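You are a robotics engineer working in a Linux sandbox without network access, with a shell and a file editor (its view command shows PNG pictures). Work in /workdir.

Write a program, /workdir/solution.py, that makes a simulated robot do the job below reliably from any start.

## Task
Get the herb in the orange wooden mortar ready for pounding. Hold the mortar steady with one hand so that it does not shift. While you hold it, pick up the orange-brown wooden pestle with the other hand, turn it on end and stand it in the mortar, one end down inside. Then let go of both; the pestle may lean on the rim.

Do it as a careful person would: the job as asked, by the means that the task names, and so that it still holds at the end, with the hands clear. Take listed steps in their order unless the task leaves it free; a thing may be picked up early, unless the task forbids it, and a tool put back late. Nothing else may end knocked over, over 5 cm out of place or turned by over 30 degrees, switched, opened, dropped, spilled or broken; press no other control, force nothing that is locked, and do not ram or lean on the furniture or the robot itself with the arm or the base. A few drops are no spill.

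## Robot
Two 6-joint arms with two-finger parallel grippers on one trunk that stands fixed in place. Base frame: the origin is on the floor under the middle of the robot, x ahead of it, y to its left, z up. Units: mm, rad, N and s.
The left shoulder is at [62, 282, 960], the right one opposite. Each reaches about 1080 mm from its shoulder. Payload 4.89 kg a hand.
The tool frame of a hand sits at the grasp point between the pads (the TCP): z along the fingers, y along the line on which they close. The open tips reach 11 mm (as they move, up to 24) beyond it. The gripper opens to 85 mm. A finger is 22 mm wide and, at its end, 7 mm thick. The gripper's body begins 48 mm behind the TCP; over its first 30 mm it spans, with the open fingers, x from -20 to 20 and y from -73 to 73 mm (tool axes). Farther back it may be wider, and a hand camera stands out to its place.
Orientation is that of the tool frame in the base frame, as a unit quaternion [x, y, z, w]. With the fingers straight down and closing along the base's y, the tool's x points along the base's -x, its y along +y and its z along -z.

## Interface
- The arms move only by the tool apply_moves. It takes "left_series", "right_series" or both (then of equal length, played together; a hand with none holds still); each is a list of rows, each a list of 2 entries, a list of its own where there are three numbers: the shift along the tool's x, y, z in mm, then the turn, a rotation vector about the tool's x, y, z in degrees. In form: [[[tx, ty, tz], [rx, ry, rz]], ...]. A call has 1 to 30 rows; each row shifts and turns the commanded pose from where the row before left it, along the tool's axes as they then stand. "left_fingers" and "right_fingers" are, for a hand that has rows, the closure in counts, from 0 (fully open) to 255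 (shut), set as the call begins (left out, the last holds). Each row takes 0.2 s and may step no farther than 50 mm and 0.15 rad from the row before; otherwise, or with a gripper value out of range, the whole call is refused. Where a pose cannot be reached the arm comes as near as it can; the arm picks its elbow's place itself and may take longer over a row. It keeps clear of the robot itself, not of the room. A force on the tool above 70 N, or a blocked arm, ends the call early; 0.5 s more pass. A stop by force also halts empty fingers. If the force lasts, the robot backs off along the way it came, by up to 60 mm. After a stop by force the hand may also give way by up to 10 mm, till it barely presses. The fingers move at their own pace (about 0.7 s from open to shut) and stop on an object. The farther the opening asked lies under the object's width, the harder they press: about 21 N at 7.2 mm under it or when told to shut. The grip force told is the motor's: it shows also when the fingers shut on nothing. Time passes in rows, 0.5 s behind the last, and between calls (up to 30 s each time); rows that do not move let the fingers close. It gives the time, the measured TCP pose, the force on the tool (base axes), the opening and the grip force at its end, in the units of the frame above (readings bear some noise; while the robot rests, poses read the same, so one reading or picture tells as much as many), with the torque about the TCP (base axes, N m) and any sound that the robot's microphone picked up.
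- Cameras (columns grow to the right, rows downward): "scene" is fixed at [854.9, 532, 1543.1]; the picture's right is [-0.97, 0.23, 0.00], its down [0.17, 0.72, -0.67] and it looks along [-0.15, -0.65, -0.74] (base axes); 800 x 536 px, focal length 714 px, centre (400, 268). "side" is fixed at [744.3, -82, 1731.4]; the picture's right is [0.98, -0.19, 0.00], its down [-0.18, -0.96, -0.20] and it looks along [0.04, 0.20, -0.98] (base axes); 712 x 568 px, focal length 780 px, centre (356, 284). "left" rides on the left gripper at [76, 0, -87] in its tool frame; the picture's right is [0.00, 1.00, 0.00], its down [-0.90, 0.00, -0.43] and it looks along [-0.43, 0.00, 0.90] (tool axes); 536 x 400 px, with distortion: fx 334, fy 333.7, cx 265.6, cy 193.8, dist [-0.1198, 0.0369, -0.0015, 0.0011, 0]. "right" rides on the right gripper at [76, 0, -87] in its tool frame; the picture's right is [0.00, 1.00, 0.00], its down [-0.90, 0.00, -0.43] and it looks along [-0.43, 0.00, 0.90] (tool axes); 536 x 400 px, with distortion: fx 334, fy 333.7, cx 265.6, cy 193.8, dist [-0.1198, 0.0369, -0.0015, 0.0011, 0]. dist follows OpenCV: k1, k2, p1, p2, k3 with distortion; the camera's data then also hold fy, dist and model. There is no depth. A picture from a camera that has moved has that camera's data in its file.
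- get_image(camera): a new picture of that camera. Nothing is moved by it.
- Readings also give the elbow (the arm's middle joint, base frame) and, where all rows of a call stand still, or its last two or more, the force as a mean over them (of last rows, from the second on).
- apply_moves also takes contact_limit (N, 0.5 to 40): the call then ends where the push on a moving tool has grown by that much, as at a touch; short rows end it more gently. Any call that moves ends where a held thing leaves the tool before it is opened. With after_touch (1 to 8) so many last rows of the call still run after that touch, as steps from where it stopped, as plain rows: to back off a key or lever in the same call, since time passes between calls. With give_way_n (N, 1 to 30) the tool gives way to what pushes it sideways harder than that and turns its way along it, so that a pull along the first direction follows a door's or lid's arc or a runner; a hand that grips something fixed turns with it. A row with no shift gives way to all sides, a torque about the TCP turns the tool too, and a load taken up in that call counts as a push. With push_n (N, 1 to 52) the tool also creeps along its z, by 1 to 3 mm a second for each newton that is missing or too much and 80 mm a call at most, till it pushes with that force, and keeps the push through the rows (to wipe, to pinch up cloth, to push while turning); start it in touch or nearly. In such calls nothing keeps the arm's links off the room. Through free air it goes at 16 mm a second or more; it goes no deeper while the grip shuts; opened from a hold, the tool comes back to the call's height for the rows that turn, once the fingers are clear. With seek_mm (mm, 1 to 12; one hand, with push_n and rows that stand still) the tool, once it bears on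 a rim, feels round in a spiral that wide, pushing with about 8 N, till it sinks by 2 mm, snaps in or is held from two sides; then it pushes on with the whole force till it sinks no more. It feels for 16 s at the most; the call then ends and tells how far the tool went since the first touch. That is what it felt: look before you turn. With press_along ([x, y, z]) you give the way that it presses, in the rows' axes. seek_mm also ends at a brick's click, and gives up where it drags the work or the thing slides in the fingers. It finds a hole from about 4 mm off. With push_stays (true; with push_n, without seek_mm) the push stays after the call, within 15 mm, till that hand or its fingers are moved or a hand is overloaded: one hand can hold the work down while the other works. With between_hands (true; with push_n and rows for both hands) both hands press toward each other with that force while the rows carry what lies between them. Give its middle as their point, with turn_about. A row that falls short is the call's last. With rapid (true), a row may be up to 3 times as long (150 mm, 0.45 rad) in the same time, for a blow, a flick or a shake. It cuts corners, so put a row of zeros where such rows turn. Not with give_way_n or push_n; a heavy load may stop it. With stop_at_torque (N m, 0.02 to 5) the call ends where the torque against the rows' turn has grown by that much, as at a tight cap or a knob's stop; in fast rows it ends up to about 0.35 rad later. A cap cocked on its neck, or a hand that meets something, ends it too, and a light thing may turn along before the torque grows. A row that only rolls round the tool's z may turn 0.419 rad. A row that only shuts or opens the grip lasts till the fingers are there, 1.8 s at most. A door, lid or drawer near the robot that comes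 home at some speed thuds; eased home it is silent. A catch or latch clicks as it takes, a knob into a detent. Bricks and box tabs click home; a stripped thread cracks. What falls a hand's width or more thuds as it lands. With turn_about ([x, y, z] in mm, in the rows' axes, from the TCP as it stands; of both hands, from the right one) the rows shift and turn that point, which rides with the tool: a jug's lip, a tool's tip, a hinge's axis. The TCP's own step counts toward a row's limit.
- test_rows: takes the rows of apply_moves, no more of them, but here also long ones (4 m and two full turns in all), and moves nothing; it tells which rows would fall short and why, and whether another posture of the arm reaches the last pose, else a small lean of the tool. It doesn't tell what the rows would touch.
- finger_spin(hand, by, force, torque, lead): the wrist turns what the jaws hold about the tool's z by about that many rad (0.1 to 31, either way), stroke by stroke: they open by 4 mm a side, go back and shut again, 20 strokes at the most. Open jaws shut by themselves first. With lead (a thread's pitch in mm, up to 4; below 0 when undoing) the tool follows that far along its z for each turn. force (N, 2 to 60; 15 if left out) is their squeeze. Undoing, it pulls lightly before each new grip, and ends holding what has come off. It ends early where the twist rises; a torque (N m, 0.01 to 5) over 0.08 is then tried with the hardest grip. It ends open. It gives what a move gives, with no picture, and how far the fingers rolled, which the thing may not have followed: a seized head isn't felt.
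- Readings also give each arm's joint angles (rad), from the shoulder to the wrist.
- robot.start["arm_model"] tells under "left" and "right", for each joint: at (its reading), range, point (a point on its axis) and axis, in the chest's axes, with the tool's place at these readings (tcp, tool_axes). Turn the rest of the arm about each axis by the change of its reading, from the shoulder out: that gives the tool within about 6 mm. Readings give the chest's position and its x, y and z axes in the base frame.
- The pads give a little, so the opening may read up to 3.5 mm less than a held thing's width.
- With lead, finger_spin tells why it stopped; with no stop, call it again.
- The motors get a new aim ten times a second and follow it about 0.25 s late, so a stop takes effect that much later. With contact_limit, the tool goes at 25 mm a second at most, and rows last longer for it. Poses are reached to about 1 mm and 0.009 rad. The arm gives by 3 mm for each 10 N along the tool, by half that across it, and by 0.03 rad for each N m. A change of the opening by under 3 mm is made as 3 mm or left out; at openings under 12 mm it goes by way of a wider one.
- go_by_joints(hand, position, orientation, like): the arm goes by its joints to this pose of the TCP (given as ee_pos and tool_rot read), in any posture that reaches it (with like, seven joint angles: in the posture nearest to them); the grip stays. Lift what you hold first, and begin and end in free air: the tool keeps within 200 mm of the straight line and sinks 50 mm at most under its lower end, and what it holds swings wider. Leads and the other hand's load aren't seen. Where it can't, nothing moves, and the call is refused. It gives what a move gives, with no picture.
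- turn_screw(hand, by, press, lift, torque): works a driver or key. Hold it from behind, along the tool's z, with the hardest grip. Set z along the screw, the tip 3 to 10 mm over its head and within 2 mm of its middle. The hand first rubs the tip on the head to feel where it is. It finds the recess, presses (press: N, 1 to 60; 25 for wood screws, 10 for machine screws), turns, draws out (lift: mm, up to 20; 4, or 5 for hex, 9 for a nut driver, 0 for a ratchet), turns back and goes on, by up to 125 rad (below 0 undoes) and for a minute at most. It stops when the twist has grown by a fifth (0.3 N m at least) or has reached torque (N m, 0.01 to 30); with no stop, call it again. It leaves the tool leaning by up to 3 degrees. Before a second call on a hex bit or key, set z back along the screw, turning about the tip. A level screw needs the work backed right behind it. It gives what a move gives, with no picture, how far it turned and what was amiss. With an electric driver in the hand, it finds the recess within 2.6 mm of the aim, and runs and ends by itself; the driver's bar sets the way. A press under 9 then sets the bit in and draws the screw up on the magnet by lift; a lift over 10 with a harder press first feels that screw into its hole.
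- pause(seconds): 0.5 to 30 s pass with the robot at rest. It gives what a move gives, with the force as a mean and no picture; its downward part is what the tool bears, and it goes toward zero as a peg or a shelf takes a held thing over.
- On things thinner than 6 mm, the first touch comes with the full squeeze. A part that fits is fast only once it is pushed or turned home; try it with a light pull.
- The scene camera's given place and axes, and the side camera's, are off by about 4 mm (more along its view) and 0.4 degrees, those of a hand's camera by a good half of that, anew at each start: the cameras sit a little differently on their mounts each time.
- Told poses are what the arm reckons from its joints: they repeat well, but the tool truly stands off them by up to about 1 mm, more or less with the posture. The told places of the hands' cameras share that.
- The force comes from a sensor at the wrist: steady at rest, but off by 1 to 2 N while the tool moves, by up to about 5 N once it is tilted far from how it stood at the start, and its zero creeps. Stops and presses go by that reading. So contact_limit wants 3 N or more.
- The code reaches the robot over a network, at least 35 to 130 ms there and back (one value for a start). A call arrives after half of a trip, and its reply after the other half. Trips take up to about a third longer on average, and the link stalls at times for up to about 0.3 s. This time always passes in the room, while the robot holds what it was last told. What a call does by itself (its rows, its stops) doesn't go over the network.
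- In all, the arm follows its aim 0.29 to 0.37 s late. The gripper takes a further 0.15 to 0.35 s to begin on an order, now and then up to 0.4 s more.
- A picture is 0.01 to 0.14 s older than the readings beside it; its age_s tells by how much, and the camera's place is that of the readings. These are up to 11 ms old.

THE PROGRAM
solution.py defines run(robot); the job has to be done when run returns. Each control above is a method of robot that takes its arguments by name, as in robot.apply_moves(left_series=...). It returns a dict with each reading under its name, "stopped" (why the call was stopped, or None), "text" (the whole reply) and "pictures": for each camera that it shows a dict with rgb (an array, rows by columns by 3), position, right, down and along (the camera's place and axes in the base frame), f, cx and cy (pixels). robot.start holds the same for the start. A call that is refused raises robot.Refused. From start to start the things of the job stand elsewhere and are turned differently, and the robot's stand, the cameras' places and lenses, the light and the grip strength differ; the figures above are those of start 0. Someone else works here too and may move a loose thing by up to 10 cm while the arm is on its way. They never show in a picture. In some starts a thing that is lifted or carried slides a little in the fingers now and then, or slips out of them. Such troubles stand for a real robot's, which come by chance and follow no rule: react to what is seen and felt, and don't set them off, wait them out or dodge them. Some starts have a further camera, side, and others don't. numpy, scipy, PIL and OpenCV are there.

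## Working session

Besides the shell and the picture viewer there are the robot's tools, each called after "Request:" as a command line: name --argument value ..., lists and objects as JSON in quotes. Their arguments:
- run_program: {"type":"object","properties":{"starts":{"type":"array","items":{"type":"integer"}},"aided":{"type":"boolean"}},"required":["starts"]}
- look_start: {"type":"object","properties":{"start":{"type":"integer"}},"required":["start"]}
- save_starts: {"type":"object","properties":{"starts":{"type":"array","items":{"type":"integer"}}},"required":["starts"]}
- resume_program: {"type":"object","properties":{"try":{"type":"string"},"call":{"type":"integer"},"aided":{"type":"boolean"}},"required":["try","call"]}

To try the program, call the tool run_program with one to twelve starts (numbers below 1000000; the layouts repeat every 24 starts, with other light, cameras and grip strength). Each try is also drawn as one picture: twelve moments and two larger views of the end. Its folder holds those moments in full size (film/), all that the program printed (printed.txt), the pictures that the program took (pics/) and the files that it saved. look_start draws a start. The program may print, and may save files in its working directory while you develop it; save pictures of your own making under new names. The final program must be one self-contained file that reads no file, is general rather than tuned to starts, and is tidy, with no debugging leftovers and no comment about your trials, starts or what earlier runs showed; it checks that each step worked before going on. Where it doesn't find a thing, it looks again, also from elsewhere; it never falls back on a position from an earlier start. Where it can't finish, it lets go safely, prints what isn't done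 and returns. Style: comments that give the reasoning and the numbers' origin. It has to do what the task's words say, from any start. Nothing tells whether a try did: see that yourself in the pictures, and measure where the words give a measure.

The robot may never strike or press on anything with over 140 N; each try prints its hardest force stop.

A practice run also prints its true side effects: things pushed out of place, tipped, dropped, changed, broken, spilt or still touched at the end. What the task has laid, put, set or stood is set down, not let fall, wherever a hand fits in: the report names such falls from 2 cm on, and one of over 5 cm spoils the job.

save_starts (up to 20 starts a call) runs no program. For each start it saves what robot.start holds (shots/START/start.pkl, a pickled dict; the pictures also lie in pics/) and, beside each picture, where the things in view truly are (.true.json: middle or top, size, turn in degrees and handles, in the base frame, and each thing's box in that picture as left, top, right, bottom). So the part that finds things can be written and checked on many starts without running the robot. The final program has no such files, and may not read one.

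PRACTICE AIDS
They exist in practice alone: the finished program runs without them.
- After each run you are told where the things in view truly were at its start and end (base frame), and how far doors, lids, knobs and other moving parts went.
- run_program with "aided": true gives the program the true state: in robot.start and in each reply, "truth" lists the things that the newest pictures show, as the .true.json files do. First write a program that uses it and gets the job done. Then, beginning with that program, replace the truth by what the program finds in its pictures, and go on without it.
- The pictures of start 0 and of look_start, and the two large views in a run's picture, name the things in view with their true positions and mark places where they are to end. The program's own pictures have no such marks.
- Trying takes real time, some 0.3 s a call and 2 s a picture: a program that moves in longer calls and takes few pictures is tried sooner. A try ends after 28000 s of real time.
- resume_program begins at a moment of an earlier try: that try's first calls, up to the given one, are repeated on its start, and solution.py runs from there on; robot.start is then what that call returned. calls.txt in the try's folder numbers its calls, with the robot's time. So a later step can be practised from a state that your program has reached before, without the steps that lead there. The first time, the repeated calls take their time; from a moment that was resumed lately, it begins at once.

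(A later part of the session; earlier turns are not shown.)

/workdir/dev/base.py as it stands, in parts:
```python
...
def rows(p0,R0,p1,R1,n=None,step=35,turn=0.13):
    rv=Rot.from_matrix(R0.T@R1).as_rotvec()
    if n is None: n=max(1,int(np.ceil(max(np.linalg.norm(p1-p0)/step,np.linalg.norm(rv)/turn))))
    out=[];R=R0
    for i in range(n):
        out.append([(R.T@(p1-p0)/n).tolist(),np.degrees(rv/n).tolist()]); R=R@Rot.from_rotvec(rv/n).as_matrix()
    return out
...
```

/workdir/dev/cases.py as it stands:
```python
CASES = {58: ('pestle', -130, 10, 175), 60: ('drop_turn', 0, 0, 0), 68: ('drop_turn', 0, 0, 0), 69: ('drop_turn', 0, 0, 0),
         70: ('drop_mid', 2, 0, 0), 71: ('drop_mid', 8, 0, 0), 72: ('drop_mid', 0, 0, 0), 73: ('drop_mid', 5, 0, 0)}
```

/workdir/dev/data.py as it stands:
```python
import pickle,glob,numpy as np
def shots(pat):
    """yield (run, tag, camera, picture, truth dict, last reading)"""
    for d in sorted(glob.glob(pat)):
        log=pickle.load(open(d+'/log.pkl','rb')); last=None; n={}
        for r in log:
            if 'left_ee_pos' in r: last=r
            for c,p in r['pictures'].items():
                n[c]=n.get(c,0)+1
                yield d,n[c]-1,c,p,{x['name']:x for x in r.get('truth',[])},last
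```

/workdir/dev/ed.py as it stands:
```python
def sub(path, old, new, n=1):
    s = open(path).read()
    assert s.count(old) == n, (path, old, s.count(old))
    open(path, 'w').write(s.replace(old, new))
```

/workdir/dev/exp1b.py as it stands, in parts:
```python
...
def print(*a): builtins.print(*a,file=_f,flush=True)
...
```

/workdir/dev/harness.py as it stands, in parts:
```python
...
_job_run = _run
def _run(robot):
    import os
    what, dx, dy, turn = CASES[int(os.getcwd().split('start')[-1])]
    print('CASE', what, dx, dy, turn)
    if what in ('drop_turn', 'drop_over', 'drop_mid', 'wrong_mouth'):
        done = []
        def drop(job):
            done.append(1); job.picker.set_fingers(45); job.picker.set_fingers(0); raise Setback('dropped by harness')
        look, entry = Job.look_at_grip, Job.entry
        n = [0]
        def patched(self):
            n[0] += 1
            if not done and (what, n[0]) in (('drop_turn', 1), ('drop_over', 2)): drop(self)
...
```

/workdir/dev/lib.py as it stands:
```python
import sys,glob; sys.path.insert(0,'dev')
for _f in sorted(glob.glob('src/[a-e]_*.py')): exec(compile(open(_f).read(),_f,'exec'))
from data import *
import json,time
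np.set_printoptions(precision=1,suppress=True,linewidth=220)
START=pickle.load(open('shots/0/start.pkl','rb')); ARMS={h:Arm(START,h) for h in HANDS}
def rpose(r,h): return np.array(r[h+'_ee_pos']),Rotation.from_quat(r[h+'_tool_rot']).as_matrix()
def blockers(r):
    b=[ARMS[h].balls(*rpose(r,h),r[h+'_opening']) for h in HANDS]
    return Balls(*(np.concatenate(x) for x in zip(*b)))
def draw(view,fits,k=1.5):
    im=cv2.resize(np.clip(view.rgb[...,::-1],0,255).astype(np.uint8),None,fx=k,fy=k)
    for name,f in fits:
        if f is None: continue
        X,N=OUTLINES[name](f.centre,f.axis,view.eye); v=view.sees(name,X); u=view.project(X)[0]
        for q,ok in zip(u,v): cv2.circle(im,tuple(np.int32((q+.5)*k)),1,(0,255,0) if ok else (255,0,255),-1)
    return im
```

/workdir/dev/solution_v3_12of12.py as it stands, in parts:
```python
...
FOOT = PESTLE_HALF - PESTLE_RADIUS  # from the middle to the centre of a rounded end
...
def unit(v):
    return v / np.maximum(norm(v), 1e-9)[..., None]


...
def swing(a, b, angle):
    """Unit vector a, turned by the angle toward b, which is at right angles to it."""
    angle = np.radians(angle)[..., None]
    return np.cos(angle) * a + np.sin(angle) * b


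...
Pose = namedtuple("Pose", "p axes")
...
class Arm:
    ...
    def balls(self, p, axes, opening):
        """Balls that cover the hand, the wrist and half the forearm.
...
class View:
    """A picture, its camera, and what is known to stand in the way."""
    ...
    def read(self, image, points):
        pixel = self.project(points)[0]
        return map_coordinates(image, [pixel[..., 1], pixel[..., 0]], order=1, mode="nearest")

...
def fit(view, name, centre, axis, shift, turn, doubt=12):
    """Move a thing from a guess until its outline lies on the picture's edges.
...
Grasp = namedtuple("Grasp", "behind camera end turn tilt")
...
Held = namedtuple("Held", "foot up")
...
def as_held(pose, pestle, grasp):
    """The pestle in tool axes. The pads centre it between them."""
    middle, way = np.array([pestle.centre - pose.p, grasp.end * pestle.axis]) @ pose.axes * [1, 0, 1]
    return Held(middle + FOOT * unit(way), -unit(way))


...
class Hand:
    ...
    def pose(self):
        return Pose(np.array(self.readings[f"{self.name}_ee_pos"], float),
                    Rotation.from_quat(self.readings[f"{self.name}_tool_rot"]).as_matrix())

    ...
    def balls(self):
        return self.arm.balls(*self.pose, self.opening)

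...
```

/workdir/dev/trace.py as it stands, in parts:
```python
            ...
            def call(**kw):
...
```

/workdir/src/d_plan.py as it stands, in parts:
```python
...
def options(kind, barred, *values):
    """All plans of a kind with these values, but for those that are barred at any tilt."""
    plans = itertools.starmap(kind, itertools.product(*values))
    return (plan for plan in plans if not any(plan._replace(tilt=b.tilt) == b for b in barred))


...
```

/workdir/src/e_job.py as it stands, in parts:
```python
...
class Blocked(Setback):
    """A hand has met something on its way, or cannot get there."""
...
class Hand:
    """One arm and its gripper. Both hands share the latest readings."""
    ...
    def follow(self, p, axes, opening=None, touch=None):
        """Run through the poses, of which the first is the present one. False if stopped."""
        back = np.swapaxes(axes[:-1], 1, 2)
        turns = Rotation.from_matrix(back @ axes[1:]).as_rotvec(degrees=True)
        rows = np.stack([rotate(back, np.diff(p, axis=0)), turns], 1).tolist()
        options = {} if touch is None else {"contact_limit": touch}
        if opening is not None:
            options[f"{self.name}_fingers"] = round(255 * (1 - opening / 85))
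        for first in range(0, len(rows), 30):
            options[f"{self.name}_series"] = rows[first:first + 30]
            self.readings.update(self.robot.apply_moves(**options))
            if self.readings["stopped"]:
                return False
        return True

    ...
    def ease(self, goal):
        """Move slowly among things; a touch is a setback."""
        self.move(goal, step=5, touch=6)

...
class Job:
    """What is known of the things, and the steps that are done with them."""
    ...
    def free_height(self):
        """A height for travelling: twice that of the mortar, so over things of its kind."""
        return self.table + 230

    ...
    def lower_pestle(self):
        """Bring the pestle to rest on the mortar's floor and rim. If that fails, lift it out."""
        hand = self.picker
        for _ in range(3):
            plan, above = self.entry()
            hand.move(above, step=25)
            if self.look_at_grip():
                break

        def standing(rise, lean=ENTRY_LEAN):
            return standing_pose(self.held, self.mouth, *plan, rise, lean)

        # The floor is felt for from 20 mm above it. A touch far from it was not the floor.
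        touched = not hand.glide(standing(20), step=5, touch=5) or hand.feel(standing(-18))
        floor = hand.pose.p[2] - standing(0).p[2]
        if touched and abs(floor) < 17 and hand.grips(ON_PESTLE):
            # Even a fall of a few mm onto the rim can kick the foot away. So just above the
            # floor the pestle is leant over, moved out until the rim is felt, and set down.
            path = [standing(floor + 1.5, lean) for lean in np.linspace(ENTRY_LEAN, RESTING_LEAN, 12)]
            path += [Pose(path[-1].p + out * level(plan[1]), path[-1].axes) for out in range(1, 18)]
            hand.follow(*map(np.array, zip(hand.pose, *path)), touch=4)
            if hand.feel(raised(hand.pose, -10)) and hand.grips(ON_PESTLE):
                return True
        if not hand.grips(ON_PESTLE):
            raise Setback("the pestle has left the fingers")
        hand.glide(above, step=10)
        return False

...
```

```bash
cd /workdir; cat runs/018_start105/pics/030_left.json | head -c 700; echo; cat > dev/t_h5.py <<'EOF'
exec(open('dev/lib.py').read())
from PIL import Image
def load(path):
    j=json.load(open(path+'.json')); j=j.get('camera',j) if 'position' not in j else j
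    p=dict(j); p['rgb']=np.array(Image.open(path+'.png').convert('RGB')); return p
C=np.array([[0,1,0],[-.9026,0,-.4305],[-.4305,0,.9026]])
def tool(p):
    A=np.array([p[k] for k in('right','down','along')]); R=A.T@C
    return Pose(np.array(p['position'])-R@[76,0,-87],R)
if __name__=='__main__':
  ims=[]
  for f in sys.argv[1:]:
    p=load(f); pose=tool(p); v=View(p,ARMS['left'].balls(*pose,32.5),np.array([896,-74,861.]))
    held=Held(np.array([86,0,86.]),unit(np.array([-.77,0,-.64])))
    mid=pose.p+pose.axes@(held.foot+FOOT*held.up); ax=-pose.axes@held.up; cl=pose.axes[:,1]
    sq=np.outer(cl,cl); res=[]
    for slide in range(-24,25,8):
        for sw in (-10,0,10):
            q=fit(v,'pestle',mid+slide*ax,swing(ax,np.cross(cl,ax),sw),np.eye(3)/20+sq/2,np.eye(3)*2+50*sq,doubt=4)
            h=as_held(pose,q,Grasp(0,1,1,0,0)); res.append((q.misfit-q.seen,h.foot,np.array(q[2:])*100,q))
    res.sort(key=lambda r:r[0])
    print(f); [print('  %.2f'%r[0],r[1],r[2]) for r in res[:6]]
    ims.append(draw(v,[('pestle',res[0][3])],1.2))
  cv2.imwrite('dev/x.png',np.vstack([np.hstack((ims+[ims[0]*0])[i:i+2]) for i in range(0,len(ims),2)]))
EOF
python dev/t_h5.py runs/018_start105/pics/03{0,2,4}_left runs/018_start102/pics/030_left
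```

```text
{"position": [891.2, 237.6, 1018.1], "right": [0.9837, 0.1635, -0.0751], "down": [0.0997, -0.1483, 0.9839], "along": [0.1497, -0.9754, -0.1622], "f": 334.0, "cx": 265.6, "cy": 193.8, "fy": 333.7, "dist": [-0.1198, 0.0369, -0.0015, 0.0011, 0], "model": "radial", "age_s": 0.072}
runs/018_start105/pics/030_left
  0.32 [68.5 -0.  91.8] [78.8 40.  72. ]
  0.33 [78.4 -0.  93.5] [88.1 45.4 78.4]
  0.34 [78.2 -0.  93.4] [86.8 45.4 78.9]
  0.34 [76.6 -0.  93.6] [83.8 43.8 77.7]
  0.34 [78.  -0.  93.7] [85.1 43.8 77.7]
  0.35 [75.5 -0.  94. ] [78.3 41.5 76.6]
runs/018_start105/pics/032_left
  0.17 [79.1 -0.  92.5] [89.5 52.3 69.5]
  0.22 [72.1 -0.  90.3] [81.8 48.5 70.8]
  0.24 [78.  -0.  92.6] [84.6 50.8 74.8]
  0.25 [72.1 -0.  90.2] [82.1 49.2 73.8]
  0.25 [72.1 -0.  90.2] [82.1 49.2 73.8]
  0.25 [73.  -0.  90.6] [80.8 48.5 73.5]
runs/018_start105/pics/034_left
  0.04 [77.3 -0.  95.7] [90.5 58.5 62.5]
  0.05 [76.5 -0.  95.4] [91.6 58.5 63. ]
  0.05 [77.4 -0.  95.8] [90.2 56.9 61.6]
  0.05 [77.6 -0.  95.7] [91.5 57.7 62.4]
  0.05 [77.5 -0.  95.6] [90.4 57.7 62.9]
  0.05 [77.5 -0.  95.8] [90.2 56.9 62.1]
runs/018_start102/pics/030_left
  0.26 [93.5  0.  90.9] [86.1 47.7 73.8]
  0.27 [93.5  0.  91. ] [84.7 46.9 73.5]
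  0.27 [93.5  0.  91. ] [84.7 46.9 73.9]
  0.27 [92.9  0.  91.6] [87.5 48.5 75.7]
  0.28 [93.2  0.  91.3] [86.1 47.7 75.2]
  0.28 [92.9  0.  91.5] [87.7 49.2 77.6]
```

View /workdir/dev/x.png

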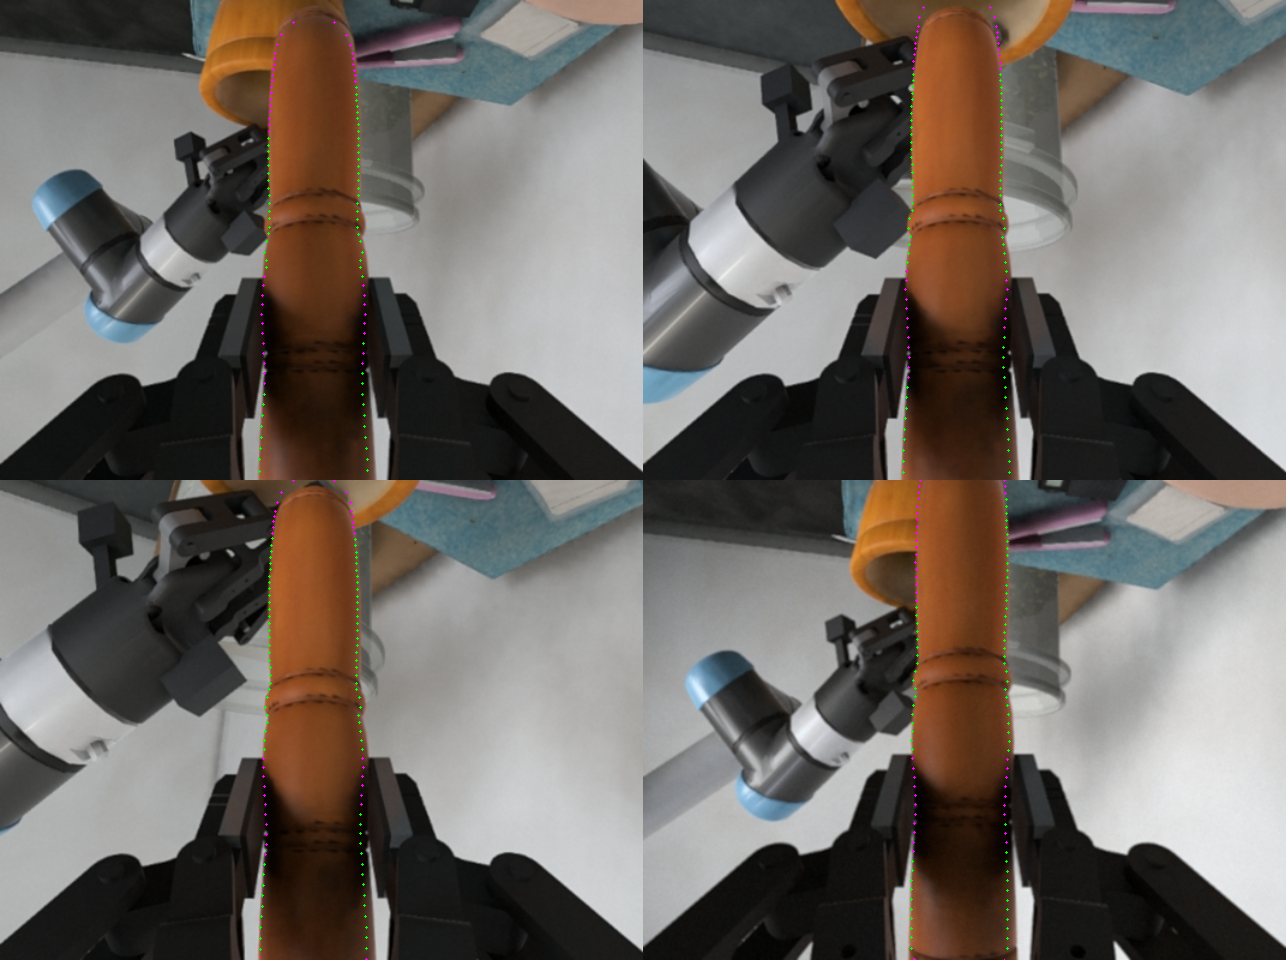

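```bash
cd /workdir; sed -n '/^# -* planning/,$p' solution.py | sed -n '1,175p'
```

```text
# ---------------------------------------------------------------- planning

# A margin is a clearance or a distance from an arm's limit, as a share of what is wanted.
# Plans are tried in the order of preference, and the first with this much is taken.
GOOD_MARGIN = 0.6

# Openings. Flat pads read 16 on the curved 13 mm wall, and 32.5 on the pestle.
ON_WALL, AROUND_WALL = 16.0, 36.0
ON_PESTLE, AROUND_PESTLE = 32.5, 54.0

# The pestle is set down a little off centre, toward the side it will lean to. It then
# rests steeply enough for its foot not to slide, with its weight well inside the rim.
FOOT_ASIDE = 10.0
ENTRY_LEAN = 7.0
RESTING_LEAN = 15.0
ENTRY_RISE = MORTAR_DEPTH + 35  # clears the rim even if the pestle has slid in the fingers

# turn: the holder's heading, from straight out of its shoulder. tilt: its slant from the vertical.
Hold = namedtuple("Hold", "holder picker tilt turn")

# behind: how far from the pestle's middle, away from the end that is to go down.
# camera: 1 with the hand's camera toward that end, else -1. end: 1 for the thick one, else -1.
# turn: for a pestle on end, the heading from straight at it. tilt: the slant along the pestle.
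Grasp = namedtuple("Grasp", "behind camera end turn tilt")

# A held pestle, in tool axes: the centre of its lower end, and the way up from there.
Held = namedtuple("Held", "foot up")


def options(kind, barred, *values):
    """All plans of a kind with these values, but for those that are barred at any tilt."""
    plans = itertools.starmap(kind, itertools.product(*values))
    return (plan for plan in plans if not any(plan._replace(tilt=b.tilt) == b for b in barred))


def first_good(plans):
    """Of (margin, plan) pairs, the first good one, or else the best."""
    best = (-np.inf, None)
    for margin, plan in plans:
        if margin > best[0]:
            best = (margin, plan)
        if margin >= GOOD_MARGIN:
            break
    return best


def comfort(arm, pose):
    """The margin to full stretch, to the wrist's singularity and to the last joint's stop."""
    posture = arm.posture(pose.p, pose.axes[..., 2])
    return np.min([posture.slack / 20, (posture.squareness - 10) / 20,
                   (arm.roll_limit - np.abs(arm.roll(*pose))) / 10], 0)


def pinch_pose(arm, mouth, hold):
    """Pads on both faces of the wall, on the side away from the other arm.

    The middle of the curved piece of wall between the pads lies 52 mm from the mortar's
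    axis. The pads lie mostly beyond the TCP, so it stays 3 mm short of the tangent point.
    The wall thickens inward lower down: a shallow pinch that leans 2 degrees that way
    does not rock the mortar.
    """
    heading = heading_of(mouth - arm.shoulder) + hold.turn * arm.inward
    ahead, outward = level(heading), level(heading - 90 * arm.inward)
    down = swing(-UP, -outward, 2)
    return Pose(mouth + 52 * outward - 3 * ahead, frame(swing(down, ahead, hold.tilt), down))


def grasp_pose(pestle, grasp, short=0.0):
    """Fingers slanted along the pestle, toward the end that is to go down; or so far short of that.

    With the TCP 11 mm off the axis, the tips pass 2 to 3 mm over the table as they shut.
    """
    toward = level(heading_of(pestle.centre) + grasp.turn) if on_end(pestle.axis) else -UP
    way = unit(across(grasp.end * pestle.axis, toward))
    return Pose(pestle.centre - grasp.behind * way - (11 + short) * toward,
                frame(swing(toward, way, grasp.tilt), grasp.camera * way))


def as_held(pose, pestle, grasp):
    """The pestle in tool axes. The pads centre it between them."""
    middle, way = np.array([pestle.centre - pose.p, grasp.end * pestle.axis]) @ pose.axes * [1, 0, 1]
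    return Held(middle + FOOT * unit(way), -unit(way))


def standing_pose(held, mouth, heading, azimuth, rise=0.0, lean=ENTRY_LEAN):
    """The hand's pose with the pestle's foot this far over the mortar's floor."""
    # Higher up the foot keeps farther to the free side, away from the holding fingers.
    aside = (FOOT_ASIDE + 0.06 * rise) * level(azimuth)
    foot = mouth + aside + (rise + PESTLE_RADIUS - MORTAR_DEPTH) * UP
    axes = frame(swing(UP, level(azimuth), lean), level(heading)) @ frame(held.up, TOOL_Z).T
    return Pose(foot - rotate(axes, held.foot), axes)


def plan_standing(arm, held, mouth, holder):
    """The hand's heading and the direction of lean that leave the most room."""
    turn, azimuth = grid(range(-60, 61, 10), range(0, 360, 15))
    heading = heading_of(mouth - arm.shoulder) + turn
    stages = [(rise, ENTRY_LEAN, ON_PESTLE, 0) for rise in np.linspace(ENTRY_RISE, 0, 4)]
    stages += [(0, RESTING_LEAN, AROUND_PESTLE, back) for back in (0, 60)]
    margins = []
    for rise, lean, opening, back in stages:
        pose = standing_pose(held, mouth, heading, azimuth, rise, lean)
        pestle = pestle_balls(pose.p + rotate(pose.axes, held.foot + FOOT * held.up),
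                              rotate(pose.axes, held.up))
        hand = arm.balls(*backed(pose, back), opening)
        margins += [comfort(arm, backed(pose, back)), gap(hand, holder) / 25,
                    gap(pestle, holder) / 18, gap_to_mortar(hand, mouth) / 12]
    # The worst margin decides; the others only break near ties.
    worst = np.min(margins, 0)
    best = (worst + 0.3 * np.minimum(margins, 1.5).mean(0)).argmax()
    return worst[best], (heading[best], azimuth[best])


def plan_grasp(arm, pestle, mouth, holder, barred):
    """A grasp from which the pestle can also be stood up, thick end down if it can be.

    40 mm behind the middle, the pads close on the handle's bulge and will stay clear of the
    rim. Where the mortar is too near for that, a grasp of the other half still serves to
    lay the pestle down farther off; it counts for a tenth.
    """
    ends, turns = (1, -1), (0,)
    if on_end(pestle.axis):
        ends, turns = (-np.sign(pestle.axis[2]),), (0, -30, 30)

    def plans():
        for grasp in options(Grasp, barred, (40, -20, -55), (1, -1), ends, turns, (40, 30, 50, 20, 10)):
            margins = []
            for short in (60, 0):
                pose = grasp_pose(pestle, grasp, short)
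                hand = arm.balls(*pose, AROUND_PESTLE)
                over_table = lowest(without(hand, arm.FINGER_BALLS)) - (mouth[2] - MORTAR_HEIGHT)
                margins += [comfort(arm, pose), gap(hand, holder) / 25,
                            gap_to_mortar(hand, mouth) / 10, over_table / 50]
            lifting, standing = min(margins), -np.inf
            if lifting > 0 and grasp.behind > 0:
                standing = plan_standing(arm, as_held(pose, pestle, grasp), mouth, holder)[0]
            yield max(min(lifting, standing), lifting / 10), grasp
    return first_good(plans())


def plan_hold(arms, pestle, mouth, barred):
    """Which hand holds the mortar, and how, so that the other hand can do its part."""
    def plans():
        natural = HANDS[::-1] if pestle.centre[1] > mouth[1] else HANDS
        for holder, picker in (natural, natural[::-1]):
            for hold in options(Hold, barred, [holder], [picker], (48, 35, 60), (10, 30, -10, 50)):
                arm = arms[holder]
                pose = pinch_pose(arm, mouth, hold)
                margin = min(comfort(arm, pose), comfort(arm, raised(pose, 45)))
                if margin > 0:
                    balls = arm.balls(*pose, ON_WALL)
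                    margin = min(margin, plan_grasp(arms[picker], pestle, mouth, balls, barred)[0])
                yield margin, hold
    return first_good(plans())


# ---------------------------------------------------------------- acting

ATTEMPTS = 12


class Setback(Exception):
    """A step did not work, but it can be tried again."""


class Blocked(Setback):
    """A hand has met something on its way, or cannot get there."""


class Unfinished(Exception):
    """There is no way to go on."""


class Hand:
    """One arm and its gripper. Both hands share the latest readings."""
```

```bash
cd /workdir
python - <<'EOF'
exec(open('dev/ed.py').read())
sub('src/e_job.py', '''ATTEMPTS = 12
''', '''ATTEMPTS = 12  # enough for several slips, a thing that is moved and a few blocked ways
''')
sub('src/e_job.py', '''        if opening is not None:
            options[f"{self.name}_fingers"] = round(255 * (1 - opening / 85))
        for first in range(0, len(rows), 30):
            options[f"{self.name}_series"] = rows[first:first + 30]
            self.readings.update(self.robot.apply_moves(**options))
''', '''        if opening is not None:
            call[f"{self.name}_fingers"] = round(255 * (1 - opening / 85))  # 255 counts shut 85 mm
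        for first in range(0, len(rows), 30):  # a call takes 30 rows
            call[f"{self.name}_series"] = rows[first:first + 30]
            self.readings.update(self.robot.apply_moves(**call))
''')
sub('src/e_job.py', '''        options = {} if touch is None else {"contact_limit": touch}
''', '''        call = {} if touch is None else {"contact_limit": touch}
''')
s=open('src/e_job.py').read().replace('**options','**how'); open('src/e_job.py','w').write(s)
sub('src/e_job.py', '''        """Move slowly among things; a touch is a setback."""
''', '''        """Move slowly among things. A touch of 6 N, well over the sensor's noise, is a setback."""
''')
sub('src/e_job.py', '''        """A height for travelling: twice that of the mortar, so over things of its kind."""
''', '''        """A height for travelling: the fingertips then pass over even a pestle that is on end."""
''')
sub('src/d_plan.py', '''    def plans():
        for grasp in options(Grasp, barred, (40, -20, -55), (1, -1), ends, turns, (40, 30, 50, 20, 10)):
''', '''    # With a tilt near 45 degrees, half a turn of the last joint alone sets the pestle on end.
    tilts = (40, 30, 50, 20, 10)

    def plans():
        for grasp in options(Grasp, barred, (40, -20, -55), (1, -1), ends, turns, tilts):
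''')
sub('src/d_plan.py', '''    """Which hand holds the mortar, and how, so that the other hand can do its part."""
''', '''    """Which hand holds the mortar, and how, so that the other hand can do its part.

    A tilt of about 48 degrees puts the hand behind the mortar and yet keeps it above the rim.
    """
''')
sub('src/e_job.py', '''            # floor the pestle is leant over, moved out until the rim is felt, and set down.
''', '''            # floor the pestle is leant over, moved out until the rim is felt, and set down.
            # The rim should be 3 mm away; 17 mm allow for the errors of both fits.
''')
sub('dev/harness.py', '''    if what in ('drop_turn',''', '''    if what in ('bar_hold', 'bar_grasp'):
        ease, n = Hand.ease, [0]
        def patched(self, goal):
            import traceback
            if traceback.extract_stack()[-2].name == ('hold_mortar' if what == 'bar_hold' else 'pick_pestle') and n[0] < dx:
                n[0] += 1; raise Blocked('harness')
            return ease(self, goal)
        Hand.ease = patched
        pg = globals()['grasp_pose']; pick = Job.pick_pestle
        def pick2(self):
            try: pick(self)
            finally: print('grasp', self.grasp)
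        Job.pick_pestle = pick2
        return _job_run(robot)
    if what in ('drop_turn',''')
open('dev/cases.py','w').write("""CASES = {84: ('bar_hold', 1, 0, 0), 85: ('bar_hold', 2, 0, 0), 86: ('bar_grasp', 1, 0, 0), 87: ('bar_grasp', 1, 0, 0),
         73: ('drop_mid', 5, 0, 0), 69: ('drop_turn', 0, 0, 0), 88: ('pestle', -130, 10, 175)}
""")
EOF
cat dev/cases.py dev/harness.py > dev/h_all.py; dev/build.sh dev dev/h_all.py
```

```text
1212 solution.py
```

Request:
run_program --starts '[84,85,86,87,73,69,88]' --aided true

```text
start 84: the program ran to its end; ended at 87 s after 52 calls; force stops 0; side effects: none; picture: runs/019_start84/film.png
truly, at the start (base frame, mm): wooden mortar middle [896.0, -74.0, 805.0], turned -90.0 degrees; wooden pestle middle [913.0, 127.0, 766.0], turned 16.0 degrees; mortar top [896.0, -74.0, 776.0], turned -90.0 degrees; sealed sachet middle [1014.0, 269.0, 797.0], turned -94.0 degrees; sealed sachet middle [1015.0, 265.0, 796.0], turned -94.0 degrees; sealed sachet middle [1013.0, 287.0, 797.0], turned -94.0 degrees; sealed sachet middle [1016.0, 273.0, 796.0], turned -94.0 degrees; sealed sachet middle [1016.0, 277.0, 797.0], turned -94.0 degrees; sealed sachet middle [1013.0, 295.0, 797.0], turned -94.0 degrees; sealed sachet middle [1016.0, 282.0, 797.0], turned -94.0 degrees; sealed sachet middle [1014.0, 291.0, 796.0], turned -94.0 degrees; sealed sachet middle [1013.0, 299.0, 796.0], turned -94.0 degrees; sealed sachet middle [1015.0, 304.0, 797.0], turned -94.0 degrees; sealed sachet middle [1014.0, 308.0, 796.0], turned -94.0 degrees; sealed sachet middle [1015.0, 312.0, 797.0], turned -94.0 degrees; sealed sachet middle [1016.0, 316.0, 797.0], turned -94.0 degrees
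truly, at the end (base frame, mm): wooden mortar middle [896.0, -75.0, 805.0], turned -90.0 degrees; wooden pestle middle [886.0, -41.0, 871.0], turned -73.0 degrees; mortar top [896.0, -75.0, 776.0], turned -90.0 degrees; sealer power key middle [968.0, -152.0, 770.0], slid to -0.0 (shut 0.0, open 2.0); heat sealer middle [998.0, -131.0, 760.0], turned 24.0 degrees; sealer jaw middle [1006.0, -100.0, 760.0], turned to 14.7 degrees (shut 15.0, open 0.0); scale tare key middle [997.0, -51.0, 762.0], slid to -0.0 (shut 0.0, open 1.0); sealed sachet middle [1014.0, 269.0, 797.0], turned -94.0 degrees; sealed sachet middle [1016.0, 273.0, 796.0], turned -94.0 degrees; sealed sachet middle [1016.0, 277.0, 797.0], turned -94.0 degrees; sealed sachet middle [1013.0, 287.0, 797.0], turned -94.0 degrees; scale power key middle [992.0, -15.0, 762.0], slid to -0.0 (shut 0.0, open 1.0); sealed sachet middle [1016.0, 282.0, 797.0], turned -94.0 degrees; sealed sachet middle [1014.0, 291.0, 796.0], turned -94.0 degrees; sealed sachet middle [1013.0, 295.0, 797.0], turned -94.0 degrees; sealed sachet middle [1013.0, 299.0, 796.0], turned -94.0 degrees
truly, parts that move: sealer power key slides from 0 (shut) to 2 (open) mm: -0 at the start, -0 to -0 on the way, -0 at the end; sealer jaw turns from 15 (shut) to 0 (open) degrees: 14.7 at the start, 14.7 to 14.7 on the way, 14.7 at the end; scale tare key slides from 0 (shut) to 1 (open) mm: -0 at the start, -0 to -0 on the way, -0 at the end; scale power key slides from 0 (shut) to 1 (open) mm: -0 at the start, -0 to -0 on the way, -0 at the end
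CASE bar_hold 1 0 0
Setback: harness.
grasp Grasp(behind=40, camera=1, end=1, turn=0, tilt=40)
The pestle's end is seen 10 mm off; the hand allows for it.
The pestle's end is seen 9 mm off; the hand allows for it.
Done: the pestle stands in the mortar and both hands are clear.

start 85: the program ran to its end; ended at 120 s after 77 calls; force stops 0; side effects: none; picture: runs/019_start85/film.png
truly, at the start (base frame, mm): wooden mortar middle [896.0, -124.0, 805.0], turned -90.0 degrees; wooden pestle middle [913.0, 77.0, 766.0], turned 16.0 degrees; mortar top [896.0, -124.0, 776.0], turned -90.0 degrees; sealer plug middle [625.0, -229.0, 654.0], turned 0.0 degrees; sealed sachet middle [1013.0, 237.0, 797.0], turned -94.0 degrees; sealed sachet middle [1013.0, 245.0, 797.0], turned -94.0 degrees; sealed sachet middle [1013.0, 249.0, 796.0], turned -94.0 degrees; sealed sachet middle [1014.0, 241.0, 796.0], turned -94.0 degrees; spare plastic liner sheet middle [865.0, 471.0, 749.0], its own corners [[755.0, 556.0, 749.0], [755.0, 386.0, 749.0], [975.0, 386.0, 750.0], [975.0, 556.0, 749.0]], 100% lying open; sealed sachet middle [1014.0, 219.0, 797.0], turned -94.0 degrees; sealed sachet middle [1015.0, 254.0, 797.0], turned -94.0 degrees; sealed sachet middle [1014.0, 258.0, 796.0], turned -94.0 degrees; sealed sachet middle [1015.0, 262.0, 797.0], turned -94.0 degrees; sealed sachet middle [1016.0, 232.0, 797.0], turned -94.0 degrees; sealed sachet middle [1015.0, 215.0, 796.0], turned -94.0 degrees; sealed sachet middle [1016.0, 266.0, 797.0], turned -94.0 degrees
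truly, at the end (base frame, mm): wooden mortar middle [897.0, -125.0, 805.0], turned -92.0 degrees; wooden pestle middle [920.0, -98.0, 871.0], turned -124.0 degrees; mortar top [897.0, -125.0, 776.0], turned -92.0 degrees; sealed sachet middle [1015.0, 215.0, 796.0], turned -94.0 degrees; sealed sachet middle [1014.0, 219.0, 797.0], turned -94.0 degrees; sealed sachet middle [1016.0, 223.0, 796.0], turned -94.0 degrees; sealed sachet middle [1016.0, 227.0, 797.0], turned -94.0 degrees; sealed sachet middle [1016.0, 232.0, 797.0], turned -94.0 degrees; sealed sachet middle [1013.0, 237.0, 797.0], turned -94.0 degrees; sealed sachet middle [1014.0, 241.0, 796.0], turned -94.0 degrees; sealed sachet middle [1013.0, 245.0, 797.0], turned -94.0 degrees; sealed sachet middle [1013.0, 249.0, 796.0], turned -94.0 degrees; sealed sachet middle [1015.0, 254.0, 797.0], turned -94.0 degrees; sealed sachet middle [1014.0, 258.0, 796.0], turned -94.0 degrees; sealed sachet middle [1015.0, 262.0, 797.0], turned -94.0 degrees; sealed sachet middle [1016.0, 266.0, 797.0], turned -94.0 degrees
truly, parts that move: sealer power key slides from 0 (shut) to 2 (open) mm: -0 at the start, -0 to -0 on the way, -0 at the end; scale tare key slides from 0 (shut) to 1 (open) mm: -0 at the start, -0 to -0 on the way, -0 at the end; sealer jaw turns from 15 (shut) to 0 (open) degrees: 14.7 at the start, 14.7 to 14.7 on the way, 14.7 at the end; scale power key slides from 0 (shut) to 1 (open) mm: -0 at the start, -0 to -0 on the way, -0 at the end
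CASE bar_hold 2 0 0
Setback: harness.
Setback: harness.
grasp Grasp(behind=40, camera=1, end=1, turn=0, tilt=40)
Setback: the left hand was stopped in row 5 (left hand): the held thing left the tool; the commanded pose is now the measured one.
grasp Grasp(behind=40, camera=1, end=1, turn=0, tilt=40)
The pestle's end is seen 9 mm off; the hand allows for it.
The pestle's end is seen 11 mm off; the hand allows for it.
Done: the pestle stands in the mortar and both hands are clear.

start 86: the program ran to its end; ended at 91 s after 48 calls; force stops 0; side effects: none; picture: runs/019_start86/film.png
truly, at the start (base frame, mm): wooden mortar middle [946.0, -124.0, 805.0], turned -90.0 degrees; wooden pestle middle [963.0, 77.0, 766.0], turned 16.0 degrees; mortar top [946.0, -124.0, 776.0], turned -90.0 degrees; sealer plug middle [675.0, -229.0, 654.0], turned 0.0 degrees
truly, at the end (base frame, mm): wooden mortar middle [946.0, -124.0, 805.0], turned -91.0 degrees; wooden pestle middle [962.0, -94.0, 872.0], turned -120.0 degrees; mortar top [946.0, -124.0, 776.0], turned -91.0 degrees; sealer power key middle [1018.0, -202.0, 770.0], slid to -0.0 (shut 0.0, open 2.0); sealed sachet middle [1065.0, 215.0, 796.0], turned -94.0 degrees; sealed sachet middle [1064.0, 219.0, 797.0], turned -94.0 degrees; sealed sachet middle [1066.0, 223.0, 796.0], turned -94.0 degrees; sealed sachet middle [1066.0, 227.0, 797.0], turned -94.0 degrees; sealed sachet middle [1063.0, 237.0, 797.0], turned -94.0 degrees; sealed sachet middle [1066.0, 232.0, 797.0], turned -94.0 degrees; sealed sachet middle [1064.0, 241.0, 796.0], turned -94.0 degrees; sealed sachet middle [1063.0, 245.0, 797.0], turned -94.0 degrees; sealed sachet middle [1063.0, 249.0, 796.0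], turned -94.0 degrees; sealed sachet middle [1065.0, 254.0, 797.0], turned -94.0 degrees; sealed sachet middle [1065.0, 262.0, 797.0], turned -94.0 degrees; heat sealer middle [1048.0, -181.0, 760.0], turned 24.0 degrees
truly, parts that move: sealer power key slides from 0 (shut) to 2 (open) mm: -0 at the start, -0 to -0 on the way, -0 at the end; scale tare key slides from 0 (shut) to 1 (open) mm: -0 at the start, -0 to -0 on the way, -0 at the end; sealer jaw turns from 15 (shut) to 0 (open) degrees: 14.7 at the start, 14.7 to 14.7 on the way, 14.7 at the end; scale power key slides from 0 (shut) to 1 (open) mm: -0 at the start, -0 to -0 on the way, -0 at the end
CASE bar_grasp 1 0 0
grasp Grasp(behind=40, camera=1, end=1, turn=0, tilt=40)
Setback: harness.
grasp Grasp(behind=40, camera=-1, end=1, turn=0, tilt=30)
Done: the pestle stands in the mortar and both hands are clear.

start 87: the program ran to its end; ended at 96 s after 49 calls; force stops 0; side effects: none; picture: runs/019_start87/film.png
truly, at the start (base frame, mm): wooden mortar middle [946.0, -124.0, 805.0], turned -90.0 degrees; wooden pestle middle [963.0, 77.0, 766.0], turned 16.0 degrees; mortar top [946.0, -124.0, 776.0], turned -90.0 degrees; sealer plug middle [675.0, -229.0, 654.0], turned 0.0 degrees
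truly, at the end (base frame, mm): wooden mortar middle [946.0, -125.0, 805.0], turned -89.0 degrees; wooden pestle middle [963.0, -95.0, 872.0], turned -119.0 degrees; mortar top [946.0, -125.0, 776.0], turned -89.0 degrees; sealer power key middle [1018.0, -202.0, 770.0], slid to -0.0 (shut 0.0, open 2.0); heat sealer middle [1048.0, -181.0, 760.0], turned 24.0 degrees; sealer jaw middle [1056.0, -150.0, 760.0], turned to 14.7 degrees (shut 15.0, open 0.0); sealed sachet middle [1065.0, 215.0, 796.0], turned -94.0 degrees; sealed sachet middle [1064.0, 219.0, 797.0], turned -94.0 degrees; sealed sachet middle [1066.0, 223.0, 796.0], turned -94.0 degrees; sealed sachet middle [1066.0, 227.0, 797.0], turned -94.0 degrees; scale tare key middle [1047.0, -101.0, 762.0], slid to -0.0 (shut 0.0, open 1.0); sealed sachet middle [1063.0, 237.0, 797.0], turned -94.0 degrees; sealed sachet middle [1066.0, 232.0, 797.0], turned -94.0 degrees; scale power key middle [1042.0, -65.0, 762.0], slid to -0.0 (shut 0.0, open 1.0); sealed sachet middle [1064.0, 241.0, 796.0], turned -94.0 degrees; sealed sachet middle [1063.0, 245.0, 797.0], turned -94.0 degrees
truly, parts that move: scale tare key slides from 0 (shut) to 1 (open) mm: -0 at the start, -0 to -0 on the way, -0 at the end; sealer jaw turns from 15 (shut) to 0 (open) degrees: 14.7 at the start, 14.7 to 14.7 on the way, 14.7 at the end; scale power key slides from 0 (shut) to 1 (open) mm: -0 at the start, -0 to -0 on the way, -0 at the end; sealer power key slides from 0 (shut) to 2 (open) mm: -0 at the start, -0 to -0 on the way, -0 at the end
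CASE bar_grasp 1 0 0
grasp Grasp(behind=40, camera=1, end=1, turn=0, tilt=40)
Setback: harness.
grasp Grasp(behind=40, camera=-1, end=1, turn=0, tilt=40)
Done: the pestle stands in the mortar and both hands are clear.

start 73: the program ran to its end; ended at 58 s after 33 calls; force stops 0; side effects: pestle was dropped, not set down; picture: runs/019_start73/film.png
truly, at the start (base frame, mm): wooden mortar middle [896.0, -124.0, 805.0], turned -90.0 degrees; wooden pestle middle [913.0, 77.0, 766.0], turned 16.0 degrees; mortar top [896.0, -124.0, 776.0], turned -90.0 degrees; sealer plug middle [625.0, -229.0, 654.0], turned 0.0 degrees
truly, at the end (base frame, mm): wooden mortar middle [896.0, -124.0, 805.0], turned -90.0 degrees; wooden pestle middle [972.0, 1.0, 767.0], turned 83.0 degrees; mortar top [896.0, -124.0, 776.0], turned -90.0 degrees; sealer power key middle [968.0, -202.0, 770.0], slid to -0.0 (shut 0.0, open 2.0); heat sealer middle [998.0, -181.0, 760.0], turned 24.0 degrees; sealer jaw middle [1006.0, -150.0, 760.0], turned to 14.7 degrees (shut 15.0, open 0.0); scale tare key middle [998.0, -102.0, 762.0], slid to -0.0 (shut 0.0, open 1.0); sealed sachet middle [1015.0, 215.0, 796.0], turned -94.0 degrees; sealed sachet middle [1014.0, 219.0, 797.0], turned -94.0 degrees; sealed sachet middle [1016.0, 223.0, 796.0], turned -94.0 degrees; sealed sachet middle [1016.0, 227.0, 797.0], turned -94.0 degrees; sealed sachet middle [1016.0, 232.0, 797.0], turned -94.0 degrees; sealed sachet middle [1013.0, 237.0, 797.0], turned -94.0 degrees; scale power key middle [993.0, -66.0, 762.0], slid to -0.0 (shut 0.0, open 1.0); sealed sachet middle [1014.0, 241.0, 796.0], turned -94.0 degrees; sealed sachet middle [1013.0, 245.0, 797.0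], turned -94.0 degrees
truly, parts that move: scale tare key slides from 0 (shut) to 1 (open) mm: -0 at the start, -0 to -0 on the way, -0 at the end; sealer jaw turns from 15 (shut) to 0 (open) degrees: 14.7 at the start, 14.7 to 14.7 on the way, 14.7 at the end; scale power key slides from 0 (shut) to 1 (open) mm: -0 at the start, -0 to -0 on the way, -0 at the end; sealer power key slides from 0 (shut) to 2 (open) mm: -0 at the start, -0 to -0 on the way, -0 at the end
CASE drop_mid 5 0 0
Setback: dropped by harness.
Not done: the pestle has not been stood in the mortar, because the pestle lies where the free hand cannot take it.

start 69: the program ran to its end; ended at 169 s after 97 calls; force stops 0; side effects: none; picture: runs/019_start69/film.png
truly, at the start (base frame, mm): wooden mortar middle [946.0, -124.0, 805.0], turned -90.0 degrees; wooden pestle middle [963.0, 77.0, 766.0], turned 16.0 degrees; mortar top [946.0, -124.0, 776.0], turned -90.0 degrees; sealer plug middle [675.0, -229.0, 654.0], turned 0.0 degrees
truly, at the end (base frame, mm): wooden mortar middle [948.0, -124.0, 805.0], turned -92.0 degrees; wooden pestle middle [965.0, -94.0, 872.0], turned -117.0 degrees; mortar top [948.0, -124.0, 776.0], turned -92.0 degrees; sealer power key middle [1018.0, -202.0, 770.0], slid to -0.0 (shut 0.0, open 2.0); heat sealer middle [1048.0, -181.0, 760.0], turned 24.0 degrees; sealer jaw middle [1056.0, -149.0, 760.0], turned to 14.7 degrees (shut 15.0, open 0.0); sealed sachet middle [1065.0, 215.0, 796.0], turned -94.0 degrees; sealed sachet middle [1064.0, 219.0, 797.0], turned -94.0 degrees; scale tare key middle [1047.0, -101.0, 762.0], slid to -0.0 (shut 0.0, open 1.0); sealed sachet middle [1066.0, 223.0, 796.0], turned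 -94.0 degrees; sealed sachet middle [1066.0, 227.0, 797.0], turned -94.0 degrees; sealed sachet middle [1063.0, 237.0, 797.0], turned -94.0 degrees; sealed sachet middle [1066.0, 232.0, 797.0], turned -94.0 degrees; scale power key middle [1042.0, -65.0, 762.0], slid to -0.0 (shut 0.0, open 1.0); sealed sachet middle [1064.0, 241.0, 796.0], turned -94.0 degrees; sealed sachet middle [1063.0, 246.0, 797.0], turned -94.0 degrees
truly, parts that move: scale tare key slides from 0 (shut) to 1 (open) mm: -0 at the start, -0 to -0 on the way, -0 at the end; sealer jaw turns from 15 (shut) to 0 (open) degrees: 14.7 at the start, 14.7 to 14.7 on the way, 14.7 at the end; scale power key slides from 0 (shut) to 1 (open) mm: -0 at the start, -0 to -0 on the way, -0 at the end; sealer power key slides from 0 (shut) to 2 (open) mm: -0 at the start, -0 to -0 on the way, -0 at the end
CASE drop_turn 0 0 0
Setback: the left hand was stopped in row 6 (left hand): the held thing left the tool; the commanded pose is now the measured one.
Setback: the left hand was stopped in row 4 (left hand): the held thing left the tool; the commanded pose is now the measured one.
Setback: dropped by harness.
The pestle's end is seen 6 mm off; the hand allows for it.
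Done: the pestle stands in the mortar and both hands are clear.

start 88: the program crashed; ended at 17 s after 6 calls; force stops 0; side effects: none; picture: runs/019_start88/film.png
truly, at the start (base frame, mm): wooden mortar middle [946.0, -124.0, 805.0], turned -90.0 degrees; wooden pestle middle [963.0, 77.0, 766.0], turned 16.0 degrees; mortar top [946.0, -124.0, 776.0], turned -90.0 degrees; sealer plug middle [675.0, -229.0, 654.0], turned 0.0 degrees
truly, at the end (base frame, mm): wooden mortar middle [946.0, -124.0, 805.0], turned -90.0 degrees; wooden pestle middle [963.0, 77.0, 766.0], turned 16.0 degrees; mortar top [946.0, -124.0, 776.0], turned -90.0 degrees; sealed sachet middle [1065.0, 215.0, 796.0], turned -94.0 degrees; scale power key middle [1042.0, -65.0, 762.0], slid to -0.0 (shut 0.0, open 1.0); sealed sachet middle [1064.0, 219.0, 797.0], turned -94.0 degrees; sealed sachet middle [1066.0, 223.0, 796.0], turned -94.0 degrees; sealed sachet middle [1066.0, 227.0, 797.0], turned -94.0 degrees; sealed sachet middle [1066.0, 232.0, 797.0], turned -94.0 degrees; sealed sachet middle [1063.0, 237.0, 797.0], turned -94.0 degrees; plastic spoon middle [1144.0, 53.0, 756.0], turned 97.0 degrees; sealed sachet middle [1064.0, 241.0, 796.0], turned -94.0 degrees; sealed sachet middle [1063.0, 245.0, 797.0], turned -94.0 degrees; sealed sachet middle [1063.0, 249.0, 796.0], turned -94.0 degrees; pocket scale middle [1068.0, -80.0, 757.0], turned -83.0 degrees; sealed sachet middle [1065.0, 254.0, 797.0], turned -94.0 degrees
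truly, parts that move: scale power key slides from 0 (shut) to 1 (open) mm: -0 at the start, -0 to -0 on the way, -0 at the end
CASE pestle -130 10 175
Traceback (most recent call last):
  File "solution.py", line 1141, in run
    _run(Rec())
    ~~~~^^^^^^^
  File "solution.py", line 1199, in _run
    job.pick_pestle(); globals()['plan_grasp'] = pg
    ~~~~~~~~~~~~~~~^^
  File "solution.py", line 966, in pick_pestle
    hand.ease(short_by(45))
    ~~~~~~~~~^^^^^^^^^^^^^^
  File "solution.py", line 775, in ease
    self.move(goal, step=5, touch=6)
    ~~~~~~~~~^^^^^^^^^^^^^^^^^^^^^^^
  File "solution.py", line 771, in move
    raise Blocked(f"the {self.name} hand fell short")
<run_path>.Blocked: the left hand fell short
```

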